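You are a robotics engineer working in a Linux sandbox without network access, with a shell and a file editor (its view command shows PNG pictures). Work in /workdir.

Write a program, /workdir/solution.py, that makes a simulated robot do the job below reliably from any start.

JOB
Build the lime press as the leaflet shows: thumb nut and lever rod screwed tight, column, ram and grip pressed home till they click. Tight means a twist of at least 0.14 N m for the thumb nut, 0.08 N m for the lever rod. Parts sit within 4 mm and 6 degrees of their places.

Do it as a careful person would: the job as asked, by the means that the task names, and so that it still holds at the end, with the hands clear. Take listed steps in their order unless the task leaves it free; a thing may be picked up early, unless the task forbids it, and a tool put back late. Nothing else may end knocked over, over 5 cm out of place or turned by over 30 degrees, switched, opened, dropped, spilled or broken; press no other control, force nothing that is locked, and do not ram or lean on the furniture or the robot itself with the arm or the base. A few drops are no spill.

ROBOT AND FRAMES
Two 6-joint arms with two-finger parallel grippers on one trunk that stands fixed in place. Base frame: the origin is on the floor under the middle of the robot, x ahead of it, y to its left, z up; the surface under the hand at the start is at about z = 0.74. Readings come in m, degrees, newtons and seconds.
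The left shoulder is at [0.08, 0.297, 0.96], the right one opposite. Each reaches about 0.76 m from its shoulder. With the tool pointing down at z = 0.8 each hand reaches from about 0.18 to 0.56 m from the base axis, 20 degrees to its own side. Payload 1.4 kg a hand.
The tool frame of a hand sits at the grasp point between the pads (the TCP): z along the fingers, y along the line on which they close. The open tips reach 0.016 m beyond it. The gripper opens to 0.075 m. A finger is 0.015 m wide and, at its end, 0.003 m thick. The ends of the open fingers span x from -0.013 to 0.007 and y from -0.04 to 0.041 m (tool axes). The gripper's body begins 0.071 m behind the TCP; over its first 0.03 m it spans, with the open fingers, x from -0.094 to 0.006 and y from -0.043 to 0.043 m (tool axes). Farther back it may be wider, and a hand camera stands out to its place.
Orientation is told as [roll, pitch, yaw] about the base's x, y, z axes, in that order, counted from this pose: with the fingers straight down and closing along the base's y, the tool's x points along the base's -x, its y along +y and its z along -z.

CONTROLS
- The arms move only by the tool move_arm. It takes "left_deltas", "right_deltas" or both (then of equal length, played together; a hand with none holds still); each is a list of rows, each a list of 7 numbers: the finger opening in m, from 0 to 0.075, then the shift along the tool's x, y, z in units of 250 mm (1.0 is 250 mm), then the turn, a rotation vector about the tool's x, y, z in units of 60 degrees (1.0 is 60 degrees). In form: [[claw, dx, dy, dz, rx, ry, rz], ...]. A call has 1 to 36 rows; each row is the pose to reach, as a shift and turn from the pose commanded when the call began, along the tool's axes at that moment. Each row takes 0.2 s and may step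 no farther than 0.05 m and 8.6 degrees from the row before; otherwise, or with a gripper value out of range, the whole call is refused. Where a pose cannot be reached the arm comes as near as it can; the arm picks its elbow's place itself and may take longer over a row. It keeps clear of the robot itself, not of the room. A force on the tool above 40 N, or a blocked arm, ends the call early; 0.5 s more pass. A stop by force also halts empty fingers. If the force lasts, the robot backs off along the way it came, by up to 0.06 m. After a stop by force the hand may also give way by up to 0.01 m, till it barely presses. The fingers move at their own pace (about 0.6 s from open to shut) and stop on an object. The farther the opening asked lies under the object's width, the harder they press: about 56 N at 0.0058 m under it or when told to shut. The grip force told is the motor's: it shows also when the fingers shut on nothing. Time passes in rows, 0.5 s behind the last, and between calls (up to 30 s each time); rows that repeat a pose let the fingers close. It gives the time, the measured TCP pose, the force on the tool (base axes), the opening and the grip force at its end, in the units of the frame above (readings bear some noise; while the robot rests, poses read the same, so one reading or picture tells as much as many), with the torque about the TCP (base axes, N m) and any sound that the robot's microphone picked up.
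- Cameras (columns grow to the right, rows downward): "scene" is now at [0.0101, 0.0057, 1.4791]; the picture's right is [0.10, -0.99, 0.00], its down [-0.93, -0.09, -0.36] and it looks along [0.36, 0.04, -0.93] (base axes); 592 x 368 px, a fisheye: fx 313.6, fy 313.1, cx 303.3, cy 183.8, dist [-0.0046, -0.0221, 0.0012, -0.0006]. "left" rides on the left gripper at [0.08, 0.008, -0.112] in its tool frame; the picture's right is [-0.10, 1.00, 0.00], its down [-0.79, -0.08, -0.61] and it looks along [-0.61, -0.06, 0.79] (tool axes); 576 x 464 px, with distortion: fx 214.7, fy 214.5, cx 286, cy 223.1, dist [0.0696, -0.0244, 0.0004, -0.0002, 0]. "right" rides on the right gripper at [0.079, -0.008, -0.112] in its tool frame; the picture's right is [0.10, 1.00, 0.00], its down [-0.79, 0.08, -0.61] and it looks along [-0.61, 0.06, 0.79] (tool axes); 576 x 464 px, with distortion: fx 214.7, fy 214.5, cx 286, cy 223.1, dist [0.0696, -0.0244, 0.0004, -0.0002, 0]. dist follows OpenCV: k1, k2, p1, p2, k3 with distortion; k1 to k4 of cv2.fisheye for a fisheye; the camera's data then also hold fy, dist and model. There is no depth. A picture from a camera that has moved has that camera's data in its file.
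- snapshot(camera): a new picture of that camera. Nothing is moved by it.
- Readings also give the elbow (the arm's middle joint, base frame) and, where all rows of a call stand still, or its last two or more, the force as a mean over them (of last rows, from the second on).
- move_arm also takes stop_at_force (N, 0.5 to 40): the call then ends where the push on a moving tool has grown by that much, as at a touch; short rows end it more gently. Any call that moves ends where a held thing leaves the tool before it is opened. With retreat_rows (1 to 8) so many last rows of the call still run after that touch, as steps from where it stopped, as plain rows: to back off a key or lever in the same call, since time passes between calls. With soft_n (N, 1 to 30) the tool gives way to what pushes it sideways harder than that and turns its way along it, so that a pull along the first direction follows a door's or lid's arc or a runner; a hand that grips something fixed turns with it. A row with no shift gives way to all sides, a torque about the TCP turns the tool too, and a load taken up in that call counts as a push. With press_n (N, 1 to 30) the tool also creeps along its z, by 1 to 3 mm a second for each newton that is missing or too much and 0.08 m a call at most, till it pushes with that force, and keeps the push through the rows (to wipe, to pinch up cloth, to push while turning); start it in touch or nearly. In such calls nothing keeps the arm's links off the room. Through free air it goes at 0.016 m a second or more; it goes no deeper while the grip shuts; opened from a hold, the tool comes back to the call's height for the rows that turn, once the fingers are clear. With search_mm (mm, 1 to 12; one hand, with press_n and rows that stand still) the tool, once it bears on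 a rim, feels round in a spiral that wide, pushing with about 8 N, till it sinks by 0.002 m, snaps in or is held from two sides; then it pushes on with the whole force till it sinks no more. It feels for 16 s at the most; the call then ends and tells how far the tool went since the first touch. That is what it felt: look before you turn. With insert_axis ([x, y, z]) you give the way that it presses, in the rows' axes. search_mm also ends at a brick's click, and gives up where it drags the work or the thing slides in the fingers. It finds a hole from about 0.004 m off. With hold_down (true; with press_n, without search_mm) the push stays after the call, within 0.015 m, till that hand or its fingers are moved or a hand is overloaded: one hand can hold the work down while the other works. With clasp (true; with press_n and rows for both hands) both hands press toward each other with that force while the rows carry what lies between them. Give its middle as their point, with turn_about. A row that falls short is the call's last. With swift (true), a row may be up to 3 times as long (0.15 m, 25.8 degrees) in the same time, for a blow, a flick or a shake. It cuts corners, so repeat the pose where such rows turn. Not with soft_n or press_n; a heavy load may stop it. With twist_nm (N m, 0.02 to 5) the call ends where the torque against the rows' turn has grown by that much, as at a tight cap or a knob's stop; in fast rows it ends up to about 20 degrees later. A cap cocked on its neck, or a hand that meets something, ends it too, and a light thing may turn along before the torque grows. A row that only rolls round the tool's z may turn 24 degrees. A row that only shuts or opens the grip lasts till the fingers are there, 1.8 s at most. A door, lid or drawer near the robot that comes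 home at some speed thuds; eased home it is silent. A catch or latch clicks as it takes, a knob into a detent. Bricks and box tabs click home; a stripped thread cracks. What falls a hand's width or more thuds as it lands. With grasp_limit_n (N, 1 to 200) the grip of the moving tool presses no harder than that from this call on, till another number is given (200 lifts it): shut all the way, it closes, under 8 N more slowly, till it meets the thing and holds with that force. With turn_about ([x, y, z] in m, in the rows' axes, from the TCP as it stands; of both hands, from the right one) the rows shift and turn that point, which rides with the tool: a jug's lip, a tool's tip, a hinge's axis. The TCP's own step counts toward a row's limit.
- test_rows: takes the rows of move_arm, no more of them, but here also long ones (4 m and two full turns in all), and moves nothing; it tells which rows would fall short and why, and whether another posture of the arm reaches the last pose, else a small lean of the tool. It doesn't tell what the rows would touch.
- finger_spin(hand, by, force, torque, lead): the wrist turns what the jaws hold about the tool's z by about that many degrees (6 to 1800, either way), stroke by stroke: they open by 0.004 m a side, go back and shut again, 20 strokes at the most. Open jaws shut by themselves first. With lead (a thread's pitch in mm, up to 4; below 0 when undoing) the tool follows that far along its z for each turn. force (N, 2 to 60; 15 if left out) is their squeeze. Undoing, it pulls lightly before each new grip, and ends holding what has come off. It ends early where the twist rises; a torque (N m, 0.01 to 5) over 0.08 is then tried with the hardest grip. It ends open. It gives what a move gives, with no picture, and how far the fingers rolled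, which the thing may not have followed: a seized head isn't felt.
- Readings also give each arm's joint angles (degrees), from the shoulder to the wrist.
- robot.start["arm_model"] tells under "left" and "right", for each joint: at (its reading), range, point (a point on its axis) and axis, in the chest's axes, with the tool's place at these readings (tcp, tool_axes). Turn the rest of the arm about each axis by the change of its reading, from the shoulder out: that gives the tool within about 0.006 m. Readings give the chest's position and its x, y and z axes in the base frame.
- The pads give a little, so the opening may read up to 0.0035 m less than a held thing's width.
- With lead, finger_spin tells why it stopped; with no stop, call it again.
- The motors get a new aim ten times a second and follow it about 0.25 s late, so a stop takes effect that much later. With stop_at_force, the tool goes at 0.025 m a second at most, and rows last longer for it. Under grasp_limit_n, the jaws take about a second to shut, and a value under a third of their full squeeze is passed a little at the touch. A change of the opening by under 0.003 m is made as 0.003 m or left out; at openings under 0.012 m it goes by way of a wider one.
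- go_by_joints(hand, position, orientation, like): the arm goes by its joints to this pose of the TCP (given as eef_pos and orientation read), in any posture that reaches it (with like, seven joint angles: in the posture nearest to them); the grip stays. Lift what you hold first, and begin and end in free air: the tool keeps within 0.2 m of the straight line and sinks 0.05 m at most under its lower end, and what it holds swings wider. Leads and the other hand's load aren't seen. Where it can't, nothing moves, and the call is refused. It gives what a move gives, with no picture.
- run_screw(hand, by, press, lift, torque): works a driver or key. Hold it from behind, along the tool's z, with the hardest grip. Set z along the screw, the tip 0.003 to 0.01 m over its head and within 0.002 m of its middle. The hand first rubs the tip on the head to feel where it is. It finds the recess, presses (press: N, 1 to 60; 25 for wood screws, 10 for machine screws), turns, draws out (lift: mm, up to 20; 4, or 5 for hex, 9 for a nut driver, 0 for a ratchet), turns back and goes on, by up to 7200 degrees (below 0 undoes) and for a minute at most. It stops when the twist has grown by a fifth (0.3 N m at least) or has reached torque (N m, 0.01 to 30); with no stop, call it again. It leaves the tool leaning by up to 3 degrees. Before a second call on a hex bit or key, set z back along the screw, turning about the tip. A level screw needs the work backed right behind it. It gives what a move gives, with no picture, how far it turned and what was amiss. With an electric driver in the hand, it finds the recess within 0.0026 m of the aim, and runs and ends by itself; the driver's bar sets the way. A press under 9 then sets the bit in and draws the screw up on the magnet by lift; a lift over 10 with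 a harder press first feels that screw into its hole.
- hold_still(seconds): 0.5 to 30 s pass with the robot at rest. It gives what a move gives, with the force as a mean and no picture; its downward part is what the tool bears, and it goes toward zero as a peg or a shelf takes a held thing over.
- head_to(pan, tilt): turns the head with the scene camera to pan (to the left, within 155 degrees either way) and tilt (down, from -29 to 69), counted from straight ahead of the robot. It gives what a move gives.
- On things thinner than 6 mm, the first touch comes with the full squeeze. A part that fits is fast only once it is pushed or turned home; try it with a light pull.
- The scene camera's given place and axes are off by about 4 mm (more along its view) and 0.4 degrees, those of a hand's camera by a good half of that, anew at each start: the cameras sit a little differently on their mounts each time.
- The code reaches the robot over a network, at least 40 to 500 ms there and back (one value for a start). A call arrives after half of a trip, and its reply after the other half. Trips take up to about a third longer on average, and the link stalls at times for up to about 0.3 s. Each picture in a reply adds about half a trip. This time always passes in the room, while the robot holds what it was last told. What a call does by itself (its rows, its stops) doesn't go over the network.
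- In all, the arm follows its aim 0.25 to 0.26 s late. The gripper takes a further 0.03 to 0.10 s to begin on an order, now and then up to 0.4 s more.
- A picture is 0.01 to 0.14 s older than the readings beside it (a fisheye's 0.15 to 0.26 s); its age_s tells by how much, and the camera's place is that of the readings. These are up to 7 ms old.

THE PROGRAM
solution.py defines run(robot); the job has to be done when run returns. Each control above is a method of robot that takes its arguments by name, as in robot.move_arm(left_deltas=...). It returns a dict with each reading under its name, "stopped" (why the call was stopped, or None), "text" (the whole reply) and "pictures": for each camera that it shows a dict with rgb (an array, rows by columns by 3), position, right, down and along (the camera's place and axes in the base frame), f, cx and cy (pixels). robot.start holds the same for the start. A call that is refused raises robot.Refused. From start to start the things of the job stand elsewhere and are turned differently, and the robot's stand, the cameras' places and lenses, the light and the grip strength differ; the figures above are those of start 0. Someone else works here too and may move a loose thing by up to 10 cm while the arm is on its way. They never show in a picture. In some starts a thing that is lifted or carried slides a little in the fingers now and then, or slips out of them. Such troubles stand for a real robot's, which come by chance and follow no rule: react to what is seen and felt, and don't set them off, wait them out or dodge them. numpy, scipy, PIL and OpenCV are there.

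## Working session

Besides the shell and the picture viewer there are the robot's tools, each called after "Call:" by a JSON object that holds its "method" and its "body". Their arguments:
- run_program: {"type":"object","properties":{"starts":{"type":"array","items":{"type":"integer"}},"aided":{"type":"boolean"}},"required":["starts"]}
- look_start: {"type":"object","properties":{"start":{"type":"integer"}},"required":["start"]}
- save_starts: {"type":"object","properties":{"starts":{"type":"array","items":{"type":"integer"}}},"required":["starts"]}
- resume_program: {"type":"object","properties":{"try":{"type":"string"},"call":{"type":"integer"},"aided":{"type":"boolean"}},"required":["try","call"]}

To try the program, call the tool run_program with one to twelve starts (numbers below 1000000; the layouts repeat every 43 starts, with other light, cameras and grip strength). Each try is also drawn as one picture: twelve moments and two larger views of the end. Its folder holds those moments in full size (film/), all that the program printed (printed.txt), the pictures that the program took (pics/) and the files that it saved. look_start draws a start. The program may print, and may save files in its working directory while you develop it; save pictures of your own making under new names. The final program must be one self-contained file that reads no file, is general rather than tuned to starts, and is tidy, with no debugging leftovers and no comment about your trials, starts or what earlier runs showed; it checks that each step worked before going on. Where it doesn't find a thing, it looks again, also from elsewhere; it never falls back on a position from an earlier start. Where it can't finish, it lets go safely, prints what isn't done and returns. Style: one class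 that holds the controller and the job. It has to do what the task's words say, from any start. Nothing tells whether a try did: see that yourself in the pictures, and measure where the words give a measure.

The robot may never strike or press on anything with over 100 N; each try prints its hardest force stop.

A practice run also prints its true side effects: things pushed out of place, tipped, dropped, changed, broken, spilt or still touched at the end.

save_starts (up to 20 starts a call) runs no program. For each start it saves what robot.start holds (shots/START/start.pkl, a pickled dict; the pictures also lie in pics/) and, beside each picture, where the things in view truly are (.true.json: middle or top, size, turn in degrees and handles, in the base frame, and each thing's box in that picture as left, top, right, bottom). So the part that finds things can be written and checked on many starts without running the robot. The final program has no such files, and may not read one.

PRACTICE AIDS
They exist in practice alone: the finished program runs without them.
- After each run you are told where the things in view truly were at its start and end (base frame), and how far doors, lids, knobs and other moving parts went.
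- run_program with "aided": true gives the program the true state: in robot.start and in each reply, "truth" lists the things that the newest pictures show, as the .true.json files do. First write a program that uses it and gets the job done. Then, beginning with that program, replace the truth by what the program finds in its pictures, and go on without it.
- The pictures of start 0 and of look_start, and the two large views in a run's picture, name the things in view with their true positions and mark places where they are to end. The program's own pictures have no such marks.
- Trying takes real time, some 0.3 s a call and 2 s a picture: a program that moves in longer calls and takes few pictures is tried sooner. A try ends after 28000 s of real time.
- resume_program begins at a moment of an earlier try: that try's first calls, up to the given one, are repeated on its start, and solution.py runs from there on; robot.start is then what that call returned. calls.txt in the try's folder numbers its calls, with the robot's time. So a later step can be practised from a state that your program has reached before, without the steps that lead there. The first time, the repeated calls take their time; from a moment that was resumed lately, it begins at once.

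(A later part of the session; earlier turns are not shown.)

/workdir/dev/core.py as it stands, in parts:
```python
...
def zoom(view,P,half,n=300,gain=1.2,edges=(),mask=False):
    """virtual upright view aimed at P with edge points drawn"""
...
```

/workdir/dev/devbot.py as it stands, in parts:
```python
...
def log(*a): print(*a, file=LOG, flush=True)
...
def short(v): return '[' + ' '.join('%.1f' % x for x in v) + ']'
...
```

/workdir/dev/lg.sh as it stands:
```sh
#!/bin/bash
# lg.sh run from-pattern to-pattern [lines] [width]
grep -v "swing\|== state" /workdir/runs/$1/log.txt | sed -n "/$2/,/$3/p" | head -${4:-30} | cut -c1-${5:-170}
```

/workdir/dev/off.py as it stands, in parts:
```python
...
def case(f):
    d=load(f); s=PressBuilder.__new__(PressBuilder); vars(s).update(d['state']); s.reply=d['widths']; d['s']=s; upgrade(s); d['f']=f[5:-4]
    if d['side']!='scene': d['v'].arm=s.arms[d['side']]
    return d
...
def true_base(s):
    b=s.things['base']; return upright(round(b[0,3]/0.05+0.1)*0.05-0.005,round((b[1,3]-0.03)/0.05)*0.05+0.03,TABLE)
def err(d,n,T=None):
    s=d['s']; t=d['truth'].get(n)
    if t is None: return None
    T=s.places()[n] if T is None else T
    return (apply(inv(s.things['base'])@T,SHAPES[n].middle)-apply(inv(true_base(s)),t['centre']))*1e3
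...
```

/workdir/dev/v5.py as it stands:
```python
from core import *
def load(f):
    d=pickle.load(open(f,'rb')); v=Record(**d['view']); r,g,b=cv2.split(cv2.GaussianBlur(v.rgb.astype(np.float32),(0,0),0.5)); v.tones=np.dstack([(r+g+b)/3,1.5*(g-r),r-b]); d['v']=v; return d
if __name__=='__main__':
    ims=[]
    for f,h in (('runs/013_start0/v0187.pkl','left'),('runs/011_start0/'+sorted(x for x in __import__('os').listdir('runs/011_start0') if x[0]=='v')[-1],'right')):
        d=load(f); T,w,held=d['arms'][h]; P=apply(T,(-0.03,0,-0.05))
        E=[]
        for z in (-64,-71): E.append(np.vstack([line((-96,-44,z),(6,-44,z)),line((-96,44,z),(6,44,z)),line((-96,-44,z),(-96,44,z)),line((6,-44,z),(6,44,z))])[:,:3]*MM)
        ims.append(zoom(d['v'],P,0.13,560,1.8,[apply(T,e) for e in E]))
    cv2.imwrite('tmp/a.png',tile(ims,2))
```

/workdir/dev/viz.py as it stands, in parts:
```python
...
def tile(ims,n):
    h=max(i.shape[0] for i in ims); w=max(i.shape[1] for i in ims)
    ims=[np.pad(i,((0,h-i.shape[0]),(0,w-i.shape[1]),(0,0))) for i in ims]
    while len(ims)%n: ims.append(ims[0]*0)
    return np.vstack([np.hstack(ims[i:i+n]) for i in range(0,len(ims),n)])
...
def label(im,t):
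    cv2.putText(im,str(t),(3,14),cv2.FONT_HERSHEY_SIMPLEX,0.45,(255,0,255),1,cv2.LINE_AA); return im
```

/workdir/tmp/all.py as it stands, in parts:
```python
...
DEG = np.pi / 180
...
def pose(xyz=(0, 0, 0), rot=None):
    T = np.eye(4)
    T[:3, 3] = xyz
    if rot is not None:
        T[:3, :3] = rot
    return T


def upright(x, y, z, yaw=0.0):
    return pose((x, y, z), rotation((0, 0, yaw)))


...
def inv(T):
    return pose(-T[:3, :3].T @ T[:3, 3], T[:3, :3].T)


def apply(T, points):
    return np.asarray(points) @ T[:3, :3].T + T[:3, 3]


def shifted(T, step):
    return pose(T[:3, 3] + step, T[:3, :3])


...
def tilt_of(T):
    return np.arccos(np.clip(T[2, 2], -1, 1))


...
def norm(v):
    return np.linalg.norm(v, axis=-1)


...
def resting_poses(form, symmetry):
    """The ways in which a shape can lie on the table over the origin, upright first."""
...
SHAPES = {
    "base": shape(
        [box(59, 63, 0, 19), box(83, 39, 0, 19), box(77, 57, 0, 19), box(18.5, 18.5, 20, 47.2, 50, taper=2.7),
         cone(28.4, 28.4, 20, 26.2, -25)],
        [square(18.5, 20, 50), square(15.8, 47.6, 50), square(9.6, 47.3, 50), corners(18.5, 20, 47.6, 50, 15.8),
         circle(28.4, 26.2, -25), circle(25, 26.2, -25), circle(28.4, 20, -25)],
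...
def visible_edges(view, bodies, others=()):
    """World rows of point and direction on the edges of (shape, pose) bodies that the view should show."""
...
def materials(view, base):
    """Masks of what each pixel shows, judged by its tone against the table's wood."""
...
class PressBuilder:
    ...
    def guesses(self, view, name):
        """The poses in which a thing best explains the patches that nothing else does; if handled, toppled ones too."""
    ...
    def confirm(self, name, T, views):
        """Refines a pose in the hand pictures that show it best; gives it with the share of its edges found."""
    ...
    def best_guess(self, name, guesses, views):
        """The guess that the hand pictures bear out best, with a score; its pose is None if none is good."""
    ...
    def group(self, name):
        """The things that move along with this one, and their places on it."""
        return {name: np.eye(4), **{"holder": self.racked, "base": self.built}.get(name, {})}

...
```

```bash
cd /workdir && dev/lg.sh 032_start138 "--- strainer" "END" 90 230
```

```text
--- strainer  left (0, 25, 0) score 5.0 stop None cpu 0.4 t 720.8
   part 305 strainer error [12.2 -61.7 0.7] -> [12.2 -61.7 0.7] P43/353 st18/100
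!!! trouble 305 the strainer is not where it was
   search strainer 305 [12.2 -61.7 0.7]
   found [-0.4 0.6 0.7] tilt 0 true tilt 0 strainer~0.75 strainer~0.14 strainer~0.75 strainer~0.61
--- strainer  left (0, 25, 0) score 5.0 stop None cpu 0.3 t 781.9
   part 317 strainer error [-0.4 0.6 0.7] -> [-0.6 1.8 0.2] P46/366 st70/100
   load 330  est [3.5 -0.8 31.2 0.4 0.1 -0.8] true [3.0 -1.0 31.8] yaw -64 tilt 0 ba46/294 ba51/489 st65/78 st47/101 fu52/110 fu43/148 worth 0.57
   HOLD 333 2 strainer slid [-0.1 0.5 0.1 -1.2 -0.5 0.4] error [1.2 0.5 -0.7] 0 ba48/311 ba51/488 st65/73 st58/100 fu53/99 fu52/123 worth 0.62
   load 333  est [1.4 -0.2 16.2 1.2 -0.7 -0.4] true [0.0 -1.0 16.8] yaw -63 tilt 0 ba48/311 ba51/488 st65/73 st58/100 fu53/99 fu52/123 worth 0.62
   probe 338 [-0.3 0.1 2.5 -0.2 0.3 0.1] F [-0.8, -0.6, 1.1] w 0.0559
   load 340 touch est [-0.4 -0.2 3.0 0.0 0.6 0.3] true [-1.0 0.0 3.8] yaw -63 tilt 2 ba50/304 ba52/496 st65/73 st56/64 fu51/87 fu43/140 worth 0.61
   stir 341 [-1.1 0.3 0.0 0.4 -0.7 -0.8] F [3.2, -1.2, -0.2] w 0.0559
   load 343 touch est [-0.3 0.4 -0.3 0.5 -1.4 -0.7] true [-2.0 0.0 0.8] yaw -63 tilt 2 ba52/308 ba52/497 st57/73 st52/62 fu0/0 fu39/114 worth 0.56
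   lowered 343 [-0.3 0.4 -0.3 0.5 -1.4 -0.7] F [3.2, -1.2, -0.2] w 0.0559
   seated strainer True [-0.1 -0.0 -0.5 1.4 -2.0 -0.0] true [-1.0 0.0 -0.2] yaw -63 tilt 1 P48/376 st62/100 P51/350 st46/92 P48/375 st61/100 P51/350 st46/92
--- dome  left (0, 25, 0) score 5.6 stop None cpu 0.7 t 839.8
   part 350 dome error [-0.8 0.5 0.0] -> [-0.8 -0.9 -0.1] P50/407 do47/124
   >> 355 ['stopped in row 7 (left hand): the held thing left the tool; the commanded pose is now the measured one']
!!! trouble 356 the left arm fell short: stopped in row 7 (left hand): the held thing left the tool; the commanded pose is now the measured one
   search dome 358 [-7.8 31.1 1.9]
   found [96.6 161.0 119.9] tilt 3 true tilt 119 dome~0.29 dome~0.25 dome~0.29 dome~0.26 dome~0.29 dome~0.24 dome~0.27 dome~0.23 dome~0.29 dome~0.37
--- dome  left (0, 25, 0) score 5.3 stop None cpu 0.6 t 931.1
   part 374 dome error [96.6 161.0 119.9] -> [96.6 161.0 119.9] P45/363 do24/84
!!! trouble 374 the dome is not where it was
   search dome 374 [96.6 161.0 119.9]
   found [7.7 4.2 0.6] tilt 122 true tilt 119 dome~0.54 dome~0.15 dome~0.17 dome~0.13 dome~0.10 dome~0.13 dome~0.18 dome~0.14 dome~0.14 dome~0.13
--- dome  left (3, 150, 0) score 1.8 stop [322.7 -200.2 121.9 121.9] cpu 18.2 t 1078.5
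   part 407 dome error [7.7 4.2 0.6] -> [9.1 4.8 -0.4] P45/310 do38/85 P45/310 do28/131
!!! trouble 411 the fingers missed the dome
   search dome 413 [-3.9 -6.2 -0.4]
   found [86.6 162.3 119.9] tilt 2 true tilt 118 dome~0.25 dome~0.13 dome~0.13 dome~0.11 dome~0.10 dome~0.12 dome~0.10 dome~0.09 dome~0.12 dome~0.13
--- dome  left (0, 25, 0) score 4.9 stop None cpu 0.6 t 1262.1
   part 447 dome error [86.6 162.3 119.9] -> [83.2 161.0 119.4] P48/465 do34/113
!!! trouble 451 the fingers missed the dome
   search dome 453 [83.2 161.0 119.4]
   found [60.5 147.3 119.9] tilt 1 true tilt 118 dome~0.12 dome~0.12 dome~0.14 dome~0.24 dome~0.13 dome~0.09 dome~0.13 dome~0.13 dome~0.24 dome~0.24
--- dome  left (0, 25, 0) score 5.2 stop None cpu 0.6 t 1422.0
   part 486 dome error [60.5 147.3 119.9] -> [66.0 147.7 120.8] P51/402 do36/122
!!! trouble 491 the fingers missed the dome
   search dome 493 [66.0 147.7 120.8]
   found [60.6 148.3 119.9] tilt 2 true tilt 118 dome~0.19 dome~0.25 dome~0.11 dome~0.13 dome~0.14 dome~0.12 dome~0.11 dome~0.18 dome~0.10 dome~0.14
--- dome  left (0, 25, 0) score 5.2 stop None cpu 0.6 t 1581.2
   part 526 dome error [60.6 148.3 119.9] -> [64.5 147.3 119.5] P47/363 do42/105
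!!! trouble 531 the fingers missed the dome
   search dome 533 [64.5 147.3 119.5]
   found [82.5 135.4 119.9] tilt 3 true tilt 118 dome~0.23 dome~0.25 dome~0.23 dome~0.23 dome~0.25 dome~0.24 dome~0.21 dome~0.24 dome~0.34 dome~0.38
--- dome  left (0, 45, 0) score 4.7 stop None cpu 0.5 t 1666.5
   part 550 dome error [82.5 135.4 119.9] -> [82.5 135.4 119.9] P44/425 do24/80
!!! trouble 550 the dome is not where it was
   search dome 550 [82.5 135.4 119.9]
   found [76.9 145.3 119.9] tilt 1 true tilt 118 dome~0.17 dome~0.26 dome~0.14 dome~0.13 dome~0.12 dome~0.12 dome~0.16 dome~0.12 dome~0.11 dome~0.14
--- dome  right (0, 45, 0) score 4.8 stop None cpu 0.6 t 1816.4
   part 583 dome error [76.9 145.3 119.9] -> [75.9 139.9 118.3] P43/339 do28/103
END 1848.8 {'column': '[0.0 0.0 -0.0] yaw 90 tilt 0', 'cup': '[-1.0 0.0 0.0] yaw 112 tilt 0', 'ring arm': '[-0.0 0.0 -1.0] yaw 0 tilt 1', 'funnel': '[0.0 0.0 0.0] yaw -7 tilt 1', 'strainer': '[-1.0 0.0 -0.2] yaw -63 tilt 1', 'dome
```

View /workdir/runs/032_start143/film.png

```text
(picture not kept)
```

```bash
cd /workdir && for s in 140 147; do dev/lg.sh 032_start$s "--- dome" "seated dome" 12 200; echo; done; grep -h -- "--- dome" runs/032_*/log.txt | cut -c1-60 | sort | uniq -c; grep -B6 -A12 "arm was blocked" runs/032_start98/log.txt | grep -v "== state" | cut -c1-200 | head -30; cat dev/v7.py; cat dev/r18.py
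```

```text
--- dome  right (0, 25, 0) score 5.5 stop None cpu 0.5 t 516.9
   part 215 dome error [2.8 -4.6 -0.0] -> [-0.6 -1.8 -0.5] P0/0 do45/125
!!! trouble 227 the fingers missed the dome
   search dome 229 [15.4 -56.8 -0.5]
   found [-1.5 -2.8 -0.0] tilt 0 true tilt 0 dome~0.21 dome~0.18 dome~0.26 dome~0.23 dome~0.23 dome~0.22 dome~0.12 dome~0.22 dome~0.21 dome~0.16
--- dome  right (0, 25, 0) score 5.6 stop None cpu 0.6 t 599.1
   part 243 dome error [-1.5 -2.8 -0.0] -> [-1.4 -1.3 -0.3] P0/0 do40/125
   load 255  est [-1.5 1.2 50.5 2.0 -2.1 0.1] true [-0.6 2.0 49.6] yaw 159 tilt 3 ba42/447 ba38/405 do53/95 do36/66 st43/74 st42/92 worth 0.45
   load 258  est [0.0 0.1 30.4 1.9 -1.8 -0.0] true [-0.6 0.0 29.6] yaw 159 tilt 3 ba41/433 ba39/403 do49/96 do49/68 st47/63 st44/93 worth 0.52
   probe 261 [-0.1 -1.7 2.2 1.1 -0.8 0.2] F [-0.9, -0.2, 0.8] w 0.0182
   load 263 touch est [-0.3 -1.2 1.7 1.2 -0.8 0.2] true [-0.6 -1.0 1.6] yaw 160 tilt 2 ba43/405 ba39/409 do41/53 do49/26 st50/66 st50/62 worth 0.43
   lowered 264 [-0.9 -1.2 0.6 1.2 -1.1 0.1] F [3.9, 2.2, 1.9] w 0.0182

--- dome  right (0, 25, 0) score 5.6 stop None cpu 0.7 t 474.3
   part 233 dome error [-1.3 -5.1 0.0] -> [-0.9 -1.5 0.2] P80/73 do52/125
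!!! trouble 239 the fingers missed the dome
   search dome 241 [82.1 -40.5 0.2]
   found [-1.2 -1.0 -0.0] tilt 0 true tilt 0 dome~0.21 dome~0.22 dome~0.26 dome~0.24 dome~0.17 dome~0.16 dome~0.25 dome~0.25 dome~0.30 dome~0.25
--- dome  right (0, -38, 0) score 2.9 stop None cpu 0.9 t 565.6
   part 261 dome error [-1.2 -1.0 -0.0] -> [-0.5 1.2 -0.3] P63/208 do42/75
   load 269  est [-3.0 1.3 48.6 1.2 -1.4 -0.1] true [-2.6 1.0 49.6] yaw 149 tilt 2 ba59/264 do47/53 st0/0 worth 0.46
   HOLD 271 1 dome slid [1.5 0.3 -0.1 -0.2 -0.2 -0.0] error [0.8 -0.9 -0.4] 2 ba58/257 do60/47 st88/13 worth 0.61
   load 271  est [-0.5 -0.5 34.2 1.4 -1.0 0.0] true [-1.6 0.0 34.6] yaw 149 tilt 2 ba58/257 do60/47 st88/13 worth 0.61
   probe 279 [-1.3 -1.5 3.1 -0.3 -1.1 0.2] F [0.5, -2.0, -0.1] w 0.0179
   load 280 touch est [-1.2 -1.9 3.4 -0.2 -1.0 0.4] true [-1.6 -1.0 2.6] yaw 150 tilt 1 ba55/285 do64/49 st86/55 worth 0.64

      1 --- dome  left (0, 25, 0) score 4.9 stop None cpu 0.6 t 1262
      1 --- dome  left (0, 25, 0) score 5.2 stop None cpu 0.6 t 1422
      1 --- dome  left (0, 25, 0) score 5.2 stop None cpu 0.6 t 1581
      1 --- dome  left (0, 25, 0) score 5.3 stop None cpu 0.6 t 931.
      1 --- dome  left (0, 25, 0) score 5.6 stop None cpu 0.7 t 839.
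      1 --- dome  left (0, 25, 0) score 5.6 stop None cpu 0.8 t 582.
      1 --- dome  left (0, 25, 0) score 5.6 stop None cpu 0.8 t 664.
      1 --- dome  left (0, 45, 0) score 4.7 stop None cpu 0.5 t 1666
      1 --- dome  left (1, 90, 0) score 2.6 stop None cpu 1.3 t 707.
      1 --- dome  left (2, 150, 0) score 1.1 stop [305.8 90.7 121.8 
      2 --- dome  left (3, 135, 0) score 1.1 stop [305.9 90.7 121.9 
      1 --- dome  left (3, 150, 0) score 1.8 stop [322.7 -200.2 121.
      1 --- dome  right (0, -22, 0) score 3.8 stop None cpu 0.7 t 49
      1 --- dome  right (0, -38, 0) score 2.9 stop None cpu 0.9 t 56
      1 --- dome  right (0, 25, 0) score 5.5 stop None cpu 0.5 t 516
      1 --- dome  right (0, 25, 0) score 5.5 stop None cpu 0.7 t 484
      1 --- dome  right (0, 25, 0) score 5.6 stop None cpu 0.6 t 539
      1 --- dome  right (0, 25, 0) score 5.6 stop None cpu 0.6 t 599
      1 --- dome  right (0, 25, 0) score 5.6 stop None cpu 0.7 t 474
      1 --- dome  right (0, 25, 0) score 5.6 stop None cpu 0.7 t 661
      1 --- dome  right (0, 25, 0) score 5.6 stop None cpu 0.9 t 540
      1 --- dome  right (0, 35, 0) score 5.3 stop None cpu 0.7 t 578
      1 --- dome  right (0, 45, 0) score 4.8 stop None cpu 0.6 t 181
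   probe 663 [-2.8 -2.1 38.6 1.4 -1.9 -2.6] F [-1.1, -2.2, 1.4] w 0.0237
   press 3.5 664 [-2.9 -4.1 21.8 -0.8 -0.5 -2.9] F [1.4, 2.0, 2.9] w 0.0239
   lowered 665 [-2.1 -3.3 2.1 0.1 -1.0 -2.6] F [0.5, 1.4, 2.7] w 0.0239
   press 9 667 [-2.3 -4.2 -4.5 -0.6 -0.9 -2.5] F [-0.2, -0.1, 10.2] w 0.0237
   press 14 668 [-2.7 -5.4 -8.3 -1.0 -1.0 -2.5] F [0.1, -1.0, 14.0] w 0.0237
   >> 669 ['heard: snap', 'stopped in row 4 (right hand): the arm was blocked; the commanded pose is now the measured one']
!!! trouble 670 the right arm fell short: stopped in row 4 (right hand): the arm was blocked; the commanded pose is now the measured one
   load 673 touch est [-1.4 -2.2 -0.2 4.1 -3.6 -2.1] true [-2.0 -2.0 -1.2] yaw -48 tilt 2 ba35/295 ba42/237 gr66/46 gr52/62 ro36/61 ro66/47 worth 0.56
   lowered 673 [-1.4 -2.2 -0.2 4.1 -3.6 -2.1] F [0.7, -0.1, 0.6] w 0.0239
   press 0 675 [-1.3 -2.3 0.4 3.9 -3.7 -2.0] F [-1.0, -1.1, -2.2] w 0.0237
   seated grip True [-1.5 -1.4 -0.4 2.0 -2.0 -2.0] true [-2.0 -2.0 -1.2] yaw -48 tilt 2 P33/113 gr77/81 P40/284 gr70/76 P34/111 gr77/81 P40/283 gr71/76
END 1575.8 {'column': '[0.0 0.0 -0.0] yaw 0 tilt 0', 'cup': '[0.0 0.0 0.0] yaw -72 tilt 0', 'ring arm': '[0.0 0.0 -1.0] yaw 0 tilt 1', 'funnel': '[1.0 0.0 0.0] yaw -59 tilt 1', 'strainer': '[1.0 0.0 -
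from v5 import *
def show(run,n,name,half=0.05,size=380,gain=1.5,draw=True):
    d=load(f"runs/{run}/v{n:04d}.pkl"); v=d['v']
    T=d['things'].get(name)
    for h,(tool,w,held) in d['arms'].items():
        if held and held['name']==name: T=tool@held['pose']
    E=visible_edges(v,[(SHAPES[name],T)],[(SHAPES[k],P) for k,P in d['things'].items() if k!=name])
    return label(zoom(v,apply(T,SHAPES[name].middle),half,size,gain,[E] if draw else []),f'{run} {n} {name}')
if __name__=='__main__':
    a=sys.argv[1:]; draw=a[0]!='-'; a=a[0 if draw else 1:]
    cv2.imwrite('tmp/a.png',tile([show(x.split(':')[0],int(x.split(':')[1]),x.split(':')[2].replace('_',' '),*map(float,x.split(':')[3:]),draw=draw) for x in a],4))
from off import *
run,name=sys.argv[1],sys.argv[2].replace('_',' '); ims=[]
for f in sorted(glob.glob(f'runs/{run}/v*.pkl')):
    n=int(f[-8:-4])
    if int(sys.argv[3])<=n<=int(sys.argv[4]):
        d=case(f); s=d['s']; v=d['v']; t=d['truth'].get(name); G=s.guesses(v,name)
        print(n,d['side'],d['why'],t and (t['centre'],t['tilt'],t['yaw']))
        if not t: continue
        best=None
        for g in G:
            e=err(d,name,g.pose)
            if norm(e)<40:
                c=s.confirm(name,g.pose,[v]); print('    %.2f tilt %.0f az %.0f'%(g.overlap,tilt_of(g.pose)/DEG,np.arctan2(g.pose[1,2],g.pose[0,2])/DEG),short(e),'-> %.2f az %.0f'%(c.share,np.arctan2(c.pose[1,2],c.pose[0,2])/DEG),short(err(d,name,c.pose)))
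                if best is None or c.share>best.share: best=c
        P=apply(s.things['base']@inv(true_base(s)),t['centre'])
        ims.append(label(zoom(v,P,0.06,300,1.3,[visible_edges(v,[(SHAPES[name],best.pose)])] if best else []),n))
cv2.imwrite('tmp/a.png',tile(ims,5))
```

```bash
cd /workdir && export OMP_NUM_THREADS=1 OPENBLAS_NUM_THREADS=1 && grep -l "(2, 150, 0)" runs/032_*/log.txt; dev/lg.sh 032_start86 "--- dome" "seated dome" 40 200; cd dev && cat off.py && cd .. && python3 dev/r18.py 138x dome 0 0 2>/dev/null; python3 dev/r18.py 032_start138 dome 395 435 | cut -c1-150 | head -70
```

```text
runs/032_start86/log.txt
--- dome  right (0, -22, 0) score 3.8 stop None cpu 0.7 t 498.8
   part 220 dome error [0.2 -0.6 -0.0] -> [-0.6 -0.2 0.0] P64/206 do65/87
   >> 227 ['stopped in row 7 (right hand): the held thing left the tool; the commanded pose is now the measured one']
!!! trouble 228 the right arm fell short: stopped in row 7 (right hand): the held thing left the tool; the commanded pose is now the measured one
   search dome 230 [-77.6 -48.2 2.0]
   found [1.5 -0.0 0.6] tilt 122 true tilt 119 dome~0.27 dome~0.26 dome~0.27 dome~0.23 dome~0.25 dome~0.26 dome~0.26 dome~0.27 dome~0.37 dome~0.26
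--- dome  left (3, 135, 0) score 1.1 stop [305.9 90.7 121.9 121.9] cpu 22.1 t 578.8
   part 245 dome error [1.5 -0.0 0.6] -> [0.5 -0.8 -0.5] P74/15 do56/85 P74/15 do31/97
--- dome  left (3, 135, 0) score 1.1 stop [305.9 90.7 121.9 121.9] cpu 19.0 t 617.8
   part 247 dome error [0.5 -0.8 -0.5] -> [1.1 -1.3 -1.8] P77/19 do56/85 P77/19 do27/110
--- dome  left (2, 150, 0) score 1.1 stop [305.8 90.7 121.8 121.8] cpu 18.9 t 640.1
   part 249 dome error [1.1 -1.3 -1.8] -> [0.6 -2.4 -2.9] P69/14 do56/85 P69/14 do27/131
   put down 275 dome
--- dome  left (1, 90, 0) score 2.6 stop None cpu 1.3 t 707.8
   part 277 dome error [2.5 -1.3 0.5] -> [-0.8 -0.8 -0.8] P53/394 do40/112 P53/394 do19/99
   HOLD 290 2 dome slid [2.3 0.3 -0.3 -0.2 -8.1 -0.5] error [-0.7 -0.6 0.4] 7 ba50/225 ba57/293 do54/97 do57/58 st46/35 st57/99 worth 0.56
   load 290  est [-0.7 -7.1 52.2 -7.3 -1.7 0.4] true [-0.6 -4.0 51.6] yaw -76 tilt 7 ba50/225 ba57/293 do54/97 do57/58 st46/35 st57/99 worth 0.56
   load 293  est [0.6 -1.9 35.1 -0.9 -2.6 -0.0] true [-0.6 0.0 34.6] yaw -76 tilt 3 ba32/406 ba56/289 do53/98 do59/64 st59/39 st62/89 worth 0.58
   probe 300 [-1.5 1.3 3.4 1.1 -1.8 -0.5] F [-1.4, -0.4, 1.0] w 0.0181
   load 302 touch est [-2.0 5.3 5.2 10.4 -2.4 -0.7] true [-2.6 2.0 3.6] yaw -77 tilt 3 ba37/333 ba55/322 do47/17 do43/21 st0/0 st66/41 worth 0.48
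   stir 303 [-2.8 1.3 1.5 1.6 -0.4 0.5] F [-0.1, -1.2, 0.1] w 0.0181
   HOLD 305 2 dome same [0.4 -0.2 -0.3 0.0 -0.5 -0.0] error [-1.1 -0.5 0.7] 4 ba37/332 ba56/336 do0/0 do38/48 st0/0 st53/64 worth 0.18
   load 305 touch est [-3.6 1.9 1.3 1.0 -0.6 0.3] true [-2.6 2.0 0.6] yaw -75 tilt 4 ba37/332 ba56/336 do0/0 do38/48 st0/0 st53/64 worth 0.18
   lowered 306 [-2.6 -1.6 0.4 1.0 -1.4 -0.2] F [-2.0, 2.7, 2.6] w 0.0181
   HOLD 311 2 dome slid [-0.0 -0.0 -0.0 0.0 -0.0 -0.0] error [-0.9 -0.8 0.8] 4 ba40/330 ba55/331 do81/12 do59/23 st0/0 st55/64 worth 0.68
   load 311  est [0.5 0.2 3.4 -0.2 0.1 -0.3] true [1.4 1.0 2.6] yaw -76 tilt 4 ba40/330 ba55/331 do81/12 do59/23 st0/0 st55/64 worth 0.68
   centred 311 [0.5 0.2 3.4 -0.2 0.1 -0.3] F [-0.7, -0.2, 1.6] w 0.0181
   seated dome True [-0.4 -0.6 -0.5 0.2 -0.1 -0.0] true [0.4 0.0 -0.4] yaw -76 tilt 1 P56/230 do54/35 P56/369 do57/87 P56/230 do41/37 P55/364 do51/86
"""offline access to logged views with the state at their time"""
from v5 import *
import copy, collections, os
exec(open('/workdir/dev/devbot.py').read().replace("open('log.txt', 'w')","open('/dev/null','w')"))
def upgrade(s):
    s.handled=getattr(s,'handled',set())
    if hasattr(s,'lost'): return
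    s.lost=set(); s.bench=s.things.get('base'); s.racked={n:IN_HOLDER[n] for n in s.racked}; s.built={n:inv(s.bench)@s.things[n] for n in s.built}
    for a in s.arms.values():
        if getattr(a,'held',None): a.held.taken=a.held.pose
def case(f):
    d=load(f); s=PressBuilder.__new__(PressBuilder); vars(s).update(d['state']); s.reply=d['widths']; d['s']=s; upgrade(s); d['f']=f[5:-4]
    if d['side']!='scene': d['v'].arm=s.arms[d['side']]
    return d
def cases(pattern,why=''):
    for f in sorted(glob.glob(f'runs/{pattern}/v*.pkl')):
        d=pickle.load(open(f,'rb'))
        if why in d.get('why',''): yield case(f)
def true_base(s):
    b=s.things['base']; return upright(round(b[0,3]/0.05+0.1)*0.05-0.005,round((b[1,3]-0.03)/0.05)*0.05+0.03,TABLE)
def err(d,n,T=None):
    s=d['s']; t=d['truth'].get(n)
    if t is None: return None
    T=s.places()[n] if T is None else T
    return (apply(inv(s.things['base'])@T,SHAPES[n].middle)-apply(inv(true_base(s)),t['centre']))*1e3
def state(run,tag):
    s=PressBuilder.__new__(PressBuilder); vars(s).update(pickle.load(open(sorted(glob.glob(f'runs/{run}/state_{tag}*.pkl'))[0],'rb'))); s.reply={'left_gripper_width':.075,'right_gripper_width':.075}; upgrade(s); return s
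398 left search peek ([0.379, -0.03, 0.758], 119, 170.0)
    0.40 tilt 0 az 0 [-6.1 5.3 2.0] -> 0.76 az 90 [-0.9 -1.9 2.0]
    0.34 tilt 122 az -100 [-3.2 15.4 0.6] -> 0.72 az -101 [-0.1 -0.7 0.6]
    0.34 tilt 122 az -70 [1.2 17.2 0.6] -> 0.66 az -69 [7.2 3.9 0.6]
    0.33 tilt 122 az -130 [-8.5 14.8 0.6] -> 0.00 az -130 [-8.5 14.8 0.6]
    0.30 tilt 122 az -40 [3.5 19.9 0.6] -> 0.57 az -40 [8.0 4.7 0.6]
    0.29 tilt 122 az -160 [-11.4 17.7 0.6] -> 0.68 az -148 [-4.2 7.9 0.6]
    0.25 tilt 122 az -10 [4.7 23.0 0.6] -> 0.00 az -10 [4.7 23.0 0.6]
403 right search peek ([0.379, -0.03, 0.758], 119, 170.0)
    0.82 tilt 0 az 0 [8.8 3.8 2.0] -> 0.26 az 62 [12.8 -0.6 2.0]
    0.74 tilt 122 az 130 [-13.0 21.2 0.6] -> 0.31 az 118 [-3.5 15.4 0.5]
    0.71 tilt 122 az 100 [-10.8 22.2 0.6] -> 0.34 az 101 [-2.3 17.0 0.6]
    0.71 tilt 122 az 160 [-11.0 23.2 0.6] -> 0.24 az 162 [-10.3 14.9 0.6]
    0.68 tilt 180 az 0 [-9.8 18.4 2.0] -> 0.26 az -0 [-9.8 16.3 2.0]
    0.68 tilt 122 az 70 [-7.0 23.9 0.6] -> 0.23 az 83 [1.4 11.8 0.6]
    0.63 tilt 122 az -170 [-12.2 24.2 0.6] -> 0.25 az -173 [-4.8 20.5 0.6]
    0.57 tilt 122 az 40 [-1.3 21.0 0.6] -> 0.31 az 43 [-8.2 15.3 0.6]
    0.51 tilt 122 az -140 [-16.7 25.1 0.6] -> 0.29 az -110 [-6.1 5.3 0.6]
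    0.47 tilt 122 az 10 [2.8 18.7 0.6] -> 0.46 az -19 [6.8 11.0 0.6]
    0.41 tilt 122 az -110 [-16.9 20.7 0.6] -> 0.45 az -93 [-3.1 3.0 0.6]
407 left sight_part sight_part ([0.379, -0.03, 0.758], 119, 170.0)
    0.74 tilt 0 az 0 [14.3 -3.1 2.0] -> 0.24 az -133 [0.1 -2.2 2.0]
    0.69 tilt 122 az 20 [1.0 17.2 0.6] -> 0.37 az -1 [9.1 9.4 0.6]
    0.66 tilt 122 az 50 [-2.6 16.8 0.6] -> 0.27 az 51 [-5.0 11.8 0.6]
    0.66 tilt 122 az -10 [2.0 6.6 0.6] -> 0.38 az -11 [9.1 8.2 0.6]
    0.64 tilt 180 az 0 [-5.9 7.6 2.0] -> 0.33 az -6 [-3.0 5.2 2.0]
    0.63 tilt 122 az 80 [-3.7 14.3 0.6] -> 0.33 az 101 [-1.9 13.5 0.6]
    0.60 tilt 122 az -90 [-11.0 2.7 0.6] -> 0.39 az -96 [-1.5 0.4 0.5]
    0.59 tilt 122 az -40 [-1.0 0.7 0.6] -> 0.42 az -47 [5.4 0.3 0.6]
    0.57 tilt 122 az -120 [-17.0 5.6 0.6] -> 0.39 az -96 [-1.7 0.7 0.5]
    0.56 tilt 122 az 110 [-3.9 12.5 0.6] -> 0.33 az 111 [-0.5 10.9 0.6]
    0.53 tilt 122 az 140 [-15.3 15.2 0.6] -> 0.32 az 139 [-5.3 7.1 0.6]
416 scene search search ([0.392, -0.019, 0.758], 118, 166.0)
    0.85 tilt 122 az -10 [-0.5 -1.7 0.6] -> 0.34 az -22 [2.3 -0.0 0.6]
    0.80 tilt 122 az -40 [-4.8 -5.4 0.6] -> 0.41 az -42 [-2.4 -2.7 0.6]
    0.79 tilt 0 az 0 [2.6 0.5 2.0] -> 0.31 az -38 [2.0 1.3 2.0]
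    0.78 tilt 122 az 20 [-1.9 3.4 0.6] -> 0.32 az 15 [-1.9 9.1 0.6]
    0.76 tilt 122 az -70 [-9.2 -5.3 0.6] -> 0.47 az -58 [-5.6 -3.0 0.6]
    0.69 tilt 122 az -100 [-6.3 -4.1 0.6] -> 0.37 az -102 [-4.6 3.1 0.6]
    0.69 tilt 122 az 50 [-4.8 6.1 0.6] -> 0.33 az 38 [-9.7 11.9 0.6]
    0.66 tilt 180 az 0 [-9.1 0.8 2.0] -> 0.40 az -25 [-13.5 4.3 2.0]
    0.64 tilt 122 az 80 [-5.0 5.6 0.6] -> 0.35 az 84 [-6.2 14.3 0.6]
    0.63 tilt 122 az 110 [-11.9 8.7 0.6] -> 0.43 az 131 [-5.1 8.9 0.6]
    0.61 tilt 122 az -130 [-14.9 -6.4 0.6] -> 0.31 az -144 [-20.1 -3.2 0.6]
418 left search peek ([0.392, -0.019, 0.758], 118, 166.0)
    0.72 tilt 0 az 0 [-1.4 2.7 2.0] -> 0.28 az -13 [3.7 1.3 2.0]
    0.52 tilt 180 az 0 [-2.6 -2.6 2.0] -> 0.26 az -124 [1.5 -5.0 2.0]
    0.51 tilt 122 az 110 [-4.0 4.0 0.6] -> 0.31 az 120 [2.4 6.5 0.6]
    0.50 tilt 122 az 60 [0.5 3.1 0.6] -> 0.25 az 49 [-5.5 7.8 0.6]
    0.50 tilt 122 az 140 [-11.0 2.6 0.6] -> 0.26 az 154 [-13.2 4.2 0.5]
    0.50 tilt 122 az 30 [5.4 0.9 0.6] -> 0.29 az 20 [12.1 2.7 0.6]
    0.49 tilt 122 az 170 [-11.9 -2.7 0.6] -> 0.25 az 168 [-11.9 0.1 0.5]
    0.48 tilt 122 az 0 [7.1 -4.4 0.6] -> 0.26 az 2 [13.6 -2.1 0.6]
    0.47 tilt 122 az -150 [-8.5 -7.2 0.6] -> 0.27 az -168 [-7.4 -7.4 0.6]
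    0.47 tilt 122 az -30 [3.5 -7.5 0.6] -> 0.25 az -15 [2.9 -5.5 0.5]
    0.46 tilt 122 az -60 [-0.6 -9.3 0.6] -> 0.27 az -87 [-9.6 -2.2 0.6]
422 right search peek ([0.392, -0.019, 0.758], 118, 166.0)
    0.91 tilt 0 az 0 [-0.5 7.9 2.0] -> 0.27 az 78 [5.3 1.1 2.0]
    0.75 tilt 180 az 0 [-0.9 5.4 2.0] -> 0.28 az 99 [0.0 5.2 2.0]
    0.73 tilt 122 az 130 [-3.8 11.6 0.6] -> 0.23 az 129 [-0.5 10.7 0.6]
    0.72 tilt 122 az 160 [-10.3 8.6 0.6] -> 0.24 az 173 [-15.5 7.2 0.6]
    0.71 tilt 122 az 40 [3.3 11.1 0.6] -> 0.26 az 38 [-0.7 10.7 0.6]
    0.69 tilt 122 az 10 [9.5 6.6 0.6] -> 0.26 az 13 [7.4 7.9 0.6]
    0.69 tilt 122 az -170 [-8.7 4.1 0.6] -> 0.27 az 178 [-15.9 5.9 0.6]
    0.68 tilt 122 az 100 [-1.9 13.4 0.6] -> 0.20 az 94 [-11.7 17.4 0.6]
    0.67 tilt 122 az 70 [1.7 13.0 0.6] -> 0.26 az 40 [-1.3 10.6 0.6]
    0.67 tilt 122 az -20 [7.1 2.4 0.6] -> 0.25 az -5 [5.6 4.3 0.6]
    0.66 tilt 122 az -130 [-4.2 -1.3 0.6] -> 0.23 az -141 [-14.6 -1.6 0.6]
425 left search peek ([0.392, -0.019, 0.758], 118, 166.0)
    0.99 tilt 0 az 0 [-2.2 5.0 2.0] -> 0.34 az -65 [-2.9 0.4 2.0]
```

View /workdir/tmp/a.png

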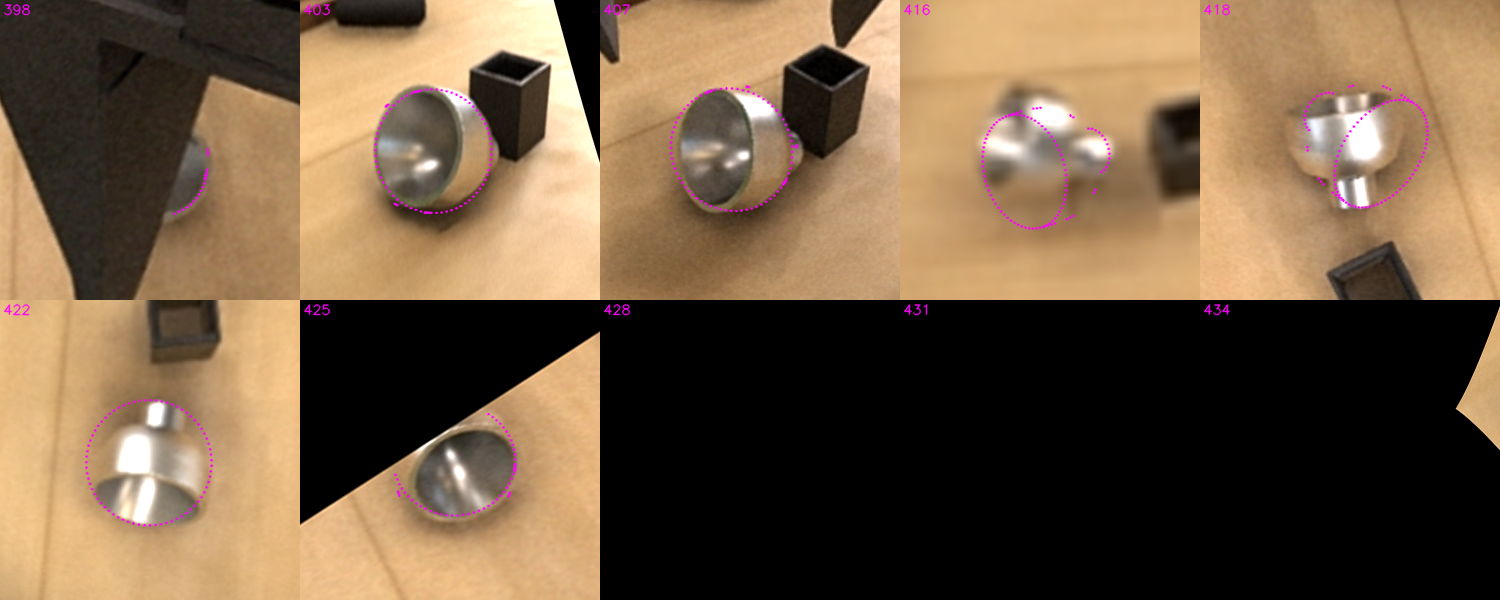

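```bash
cd /workdir && export OMP_NUM_THREADS=1 OPENBLAS_NUM_THREADS=1 && cat > dev/r19.py <<'EOF'
from off import *
ims=[]
name='dome'; form=SHAPES[name]
rests=resting_poses(form,0); print([round(tilt_of(r)/DEG) for r in rests])
rest=[r for r in rests if 100<tilt_of(r)/DEG<140][0]
for run,n,az in [('032_start138',403,-98),('032_start138',407,-98),('032_start138',418,-100),('032_start138',422,-100),('032_start138',425,-100),('032_start86',245,None),('032_start86',277,None)]:
    d=case(f'runs/{run}/v{n:04d}.pkl'); s=d['s']; v=d['v']; t=d['truth'][name]
    P=apply(s.things['base']@inv(true_base(s)),t['centre'])
    if az is None: T=s.things[name]
    else:
        T=upright(0,0,0,az*DEG-np.arctan2(rest[1,2],rest[0,2]))@rest; T=shifted(T,(P-apply(T,form.middle))*(1,1,0))
    c=s.confirm(name,T,[v]); print(n,c.share,np.arctan2(c.pose[1,2],c.pose[0,2])/DEG,short(err(d,name,c.pose)),t)
    ims.append(label(zoom(v,P,0.045,370,1.3,[visible_edges(v,[(form,c.pose)])]),n))
    if n in (418,):
        m=materials(v,s.bench)['steel']; v.rgb=v.rgb.copy(); v.rgb[m]=(0,0,255); ims.append(label(zoom(v,P,0.045,370,1.0,[]),n))
cv2.imwrite('tmp/a.png',tile(ims,4))
EOF
python3 dev/r19.py | cut -c1-250
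```

```text
[0, 122, 180]
403 0.46861820225701717 -92.58447911784008 [-1.2 1.2 0.6] {'name': 'pressing dome', 'centre': [0.379, -0.03, 0.758], 'size': [0.046, 0.046, 0.04], 'yaw': 170.0, 'tilt': 119, 'foot_top_z': [0.723, 0.793], 'n': 403}
407 0.399117238653265 -95.62885052297594 [-0.7 0.2 0.5] {'name': 'pressing dome', 'centre': [0.379, -0.03, 0.758], 'size': [0.046, 0.046, 0.04], 'yaw': 170.0, 'tilt': 119, 'foot_top_z': [0.723, 0.793], 'n': 407}
418 0.30861277866844977 -99.76031480677808 [-0.8 -1.0 0.5] {'name': 'pressing dome', 'centre': [0.392, -0.019, 0.758], 'size': [0.046, 0.046, 0.04], 'yaw': 166.0, 'tilt': 118, 'foot_top_z': [0.723, 0.792], 'n': 418}
422 0.22278356518113154 -88.92629958352896 [2.4 4.6 0.6] {'name': 'pressing dome', 'centre': [0.392, -0.019, 0.758], 'size': [0.046, 0.046, 0.04], 'yaw': 166.0, 'tilt': 118, 'foot_top_z': [0.723, 0.792], 'n': 422}
425 0.4771360265182491 -110.6218330572767 [-2.1 -3.0 0.6] {'name': 'pressing dome', 'centre': [0.392, -0.019, 0.758], 'size': [0.046, 0.046, 0.04], 'yaw': 166.0, 'tilt': 118, 'foot_top_z': [0.723, 0.792], 'n': 425}
245 0.5361129265535153 -136.17838161310453 [-0.1 -1.3 0.5] {'name': 'pressing dome', 'centre': [0.299, -0.246, 0.758], 'size': [0.046, 0.046, 0.04], 'yaw': 124.0, 'tilt': 119, 'foot_top_z': [0.722, 0.794], 'n': 245}
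277 0.3940508629911701 55.919644495352486 [-1.6 0.6 0.5] {'name': 'pressing dome', 'centre': [0.309, 0.097, 0.758], 'size': [0.046, 0.046, 0.04], 'yaw': -38.0, 'tilt': 119, 'foot_top_z': [0.726, 0.791], 'n': 277}
```

View /workdir/tmp/a.png

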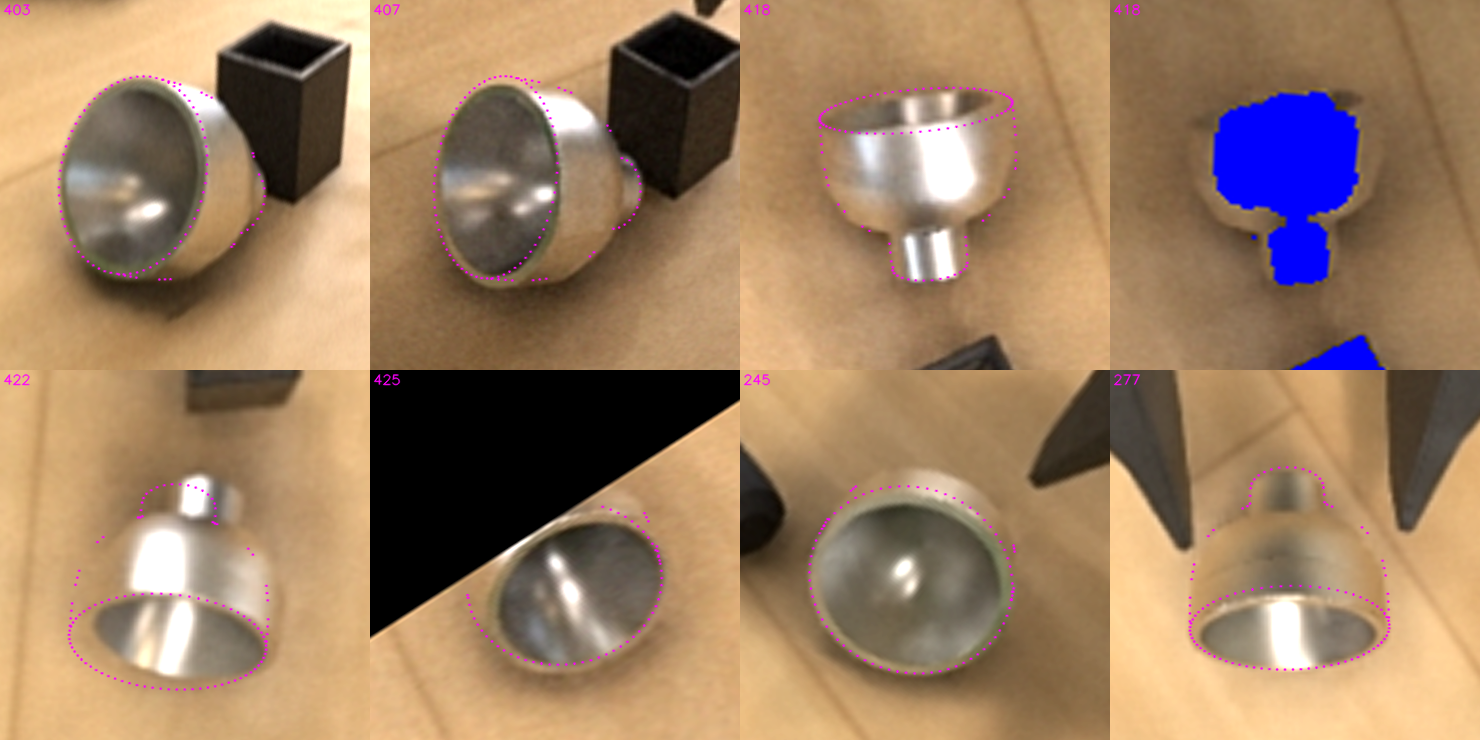

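```bash
cd /workdir && export OMP_NUM_THREADS=1 OPENBLAS_NUM_THREADS=1 && cat dev/ed.py && cat > dev/r20.py <<'EOF'
"""replay the recognition of searches: r20.py pattern [name]"""
from off import *
import re
for run in sorted(glob.glob(f'runs/{sys.argv[1]}')):
    lines=open(run+'/log.txt').read().split('\n')
    eps=[(m.group(1),int(m.group(2))) for l in lines if (m:=re.match(r'   search ([a-z ]+?) (\d+)',l))]
    files=sorted(glob.glob(run+'/v*.pkl'))
    for name,n0 in eps:
        if len(sys.argv)>2 and name!=sys.argv[2]: continue
        ds=[]
        for f in files:
            if int(f[-8:-4])<=n0: continue
            d=case(f)
            if 'search' not in d['why']: break
            ds.append(d)
        if not ds or name not in ds[0]['s'].handled: continue
        groups=[]
        for d in ds:
            if d['side']=='scene' or not groups or groups[-1][-1]['side']!='left' or d['side']=='left': groups.append([d])
            else: groups[-1].append(d)
        out=[]; t0=time.process_time()
        for g in groups:
            d=g[0]; s=d['s']
            if d['side']=='scene':
                G=s.guesses(d['v'],name); truth=d['truth'].get(name); out.append('S%d'%len(G)+(' top %.0fmm'%norm(err(d,name,G[0].pose)) if G and truth else '')); continue
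            views=[x['v'] for x in g]; v=views[0]
            ray=v.pose[:3,:3]@inv(v.arm.mount)[:3,:3]@np.array([-0.26,0,0.966]); spot=v.pose[:3,3]+ray*(0.76-v.pose[2,3])/ray[2]
            near=[x for x in G+[y for v in views for y in s.guesses(v,name)] if norm(apply(x.pose,SHAPES[name].middle)-spot)<0.18]
            b=s.best_guess(name,near,views); d['truth']={name:truth}
            out.append('-' if b.pose is None else '%.2f/%.2f%s tilt %.0f az %.0f e%.0f'%(b.score,b.share,'!'*int(b.sure),tilt_of(b.pose)/DEG,np.arctan2(b.pose[1,2],b.pose[0,2])/DEG,norm(err(d,name,b.pose)) if truth else -1))
        print(run[5:],name,n0,truth and (truth['tilt'],truth['yaw']),'cpu %.0f'%(time.process_time()-t0),' | '.join(out),flush=True)
EOF
(python3 dev/r20.py "032_start138" dome; python3 dev/r20.py "03[12]_start86" dome) | cut -c1-260
```

```text
def sub(f,a,b,n=1):
    s=open(f).read(); assert s.count(a)>=1,(f,a[:60]); assert n!=1 or s.count(a)==1,(f,a[:60],s.count(a)); open(f,'w').write(s.replace(a,b))
def cut(f,a,b,new):
    s=open(f).read(); i=s.index(a); j=s.index(b,i) if b else len(s); open(f,'w').write(s[:i]+new+s[j:])
A,B,C,D,F,J,V=['/workdir/'+x for x in('src/a_geo.py','src/b_shapes.py','src/c_vision.py','src/d_job.py','src/e_find.py','src/e_job.py','dev/devbot.py')]
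032_start138 dome 358 (119, 170.0) cpu 3 S11 top 3mm | - | -
032_start138 dome 374 (119, 170.0) cpu 7 S11 top 8mm | - | - | 0.73/0.58! tilt 122 az -169 e144 | 0.71/0.56! tilt 122 az -27 e9
032_start138 dome 413 (118, 166.0) cpu 8 S11 top 2mm | - | - | - | -
032_start138 dome 453 (118, 166.0) cpu 7 S11 top 2mm | - | - | - | -
032_start138 dome 493 (118, 166.0) cpu 7 S11 top 2mm | - | - | - | -
032_start138 dome 533 (118, 166.0) cpu 4 S11 top 5mm | - | -
032_start138 dome 550 (118, 166.0) cpu 7 S11 top 2mm | - | - | - | -
031_start86 dome 231 (119, 9.0) cpu 6 S11 top 12mm | 0.62/0.47! tilt 122 az 126 e2 | - | - | -
031_start86 dome 278 (118, -16.0) cpu 14 S11 top 9mm | 0.60/0.45! tilt 122 az 99 e3 | S11 top 10mm | 0.60/0.45! tilt 122 az 99 e2 | S11 top 11mm | 0.60/0.45! tilt 122 az 100 e2 | S11 top 11mm | 0.58/0.43! tilt 122 az 100 e2 | S11 top 10mm | 0.61/0.46! tilt 122
031_start86 dome 286 (118, -16.0) cpu 11 S11 top 10mm | 0.60/0.45! tilt 122 az 99 e2 | S11 top 11mm | 0.60/0.45! tilt 122 az 100 e2 | S11 top 11mm | 0.58/0.43! tilt 122 az 100 e2 | S11 top 10mm | 0.61/0.46! tilt 122 az 100 e3
031_start86 dome 293 (118, -16.0) cpu 8 S11 top 11mm | 0.60/0.45! tilt 122 az 100 e2 | S11 top 11mm | 0.58/0.43! tilt 122 az 100 e2 | S11 top 10mm | 0.61/0.46! tilt 122 az 100 e3
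031_start86 dome 300 (118, -16.0) cpu 6 S11 top 11mm | 0.58/0.43! tilt 122 az 100 e2 | S11 top 10mm | 0.61/0.46! tilt 122 az 100 e3
031_start86 dome 307 (118, -16.0) cpu 3 S11 top 10mm | 0.61/0.46! tilt 122 az 100 e3
032_start86 dome 230 (119, 124.0) cpu 4 S22 top 51mm | 0.54/0.39! tilt 122 az -130 e2
```

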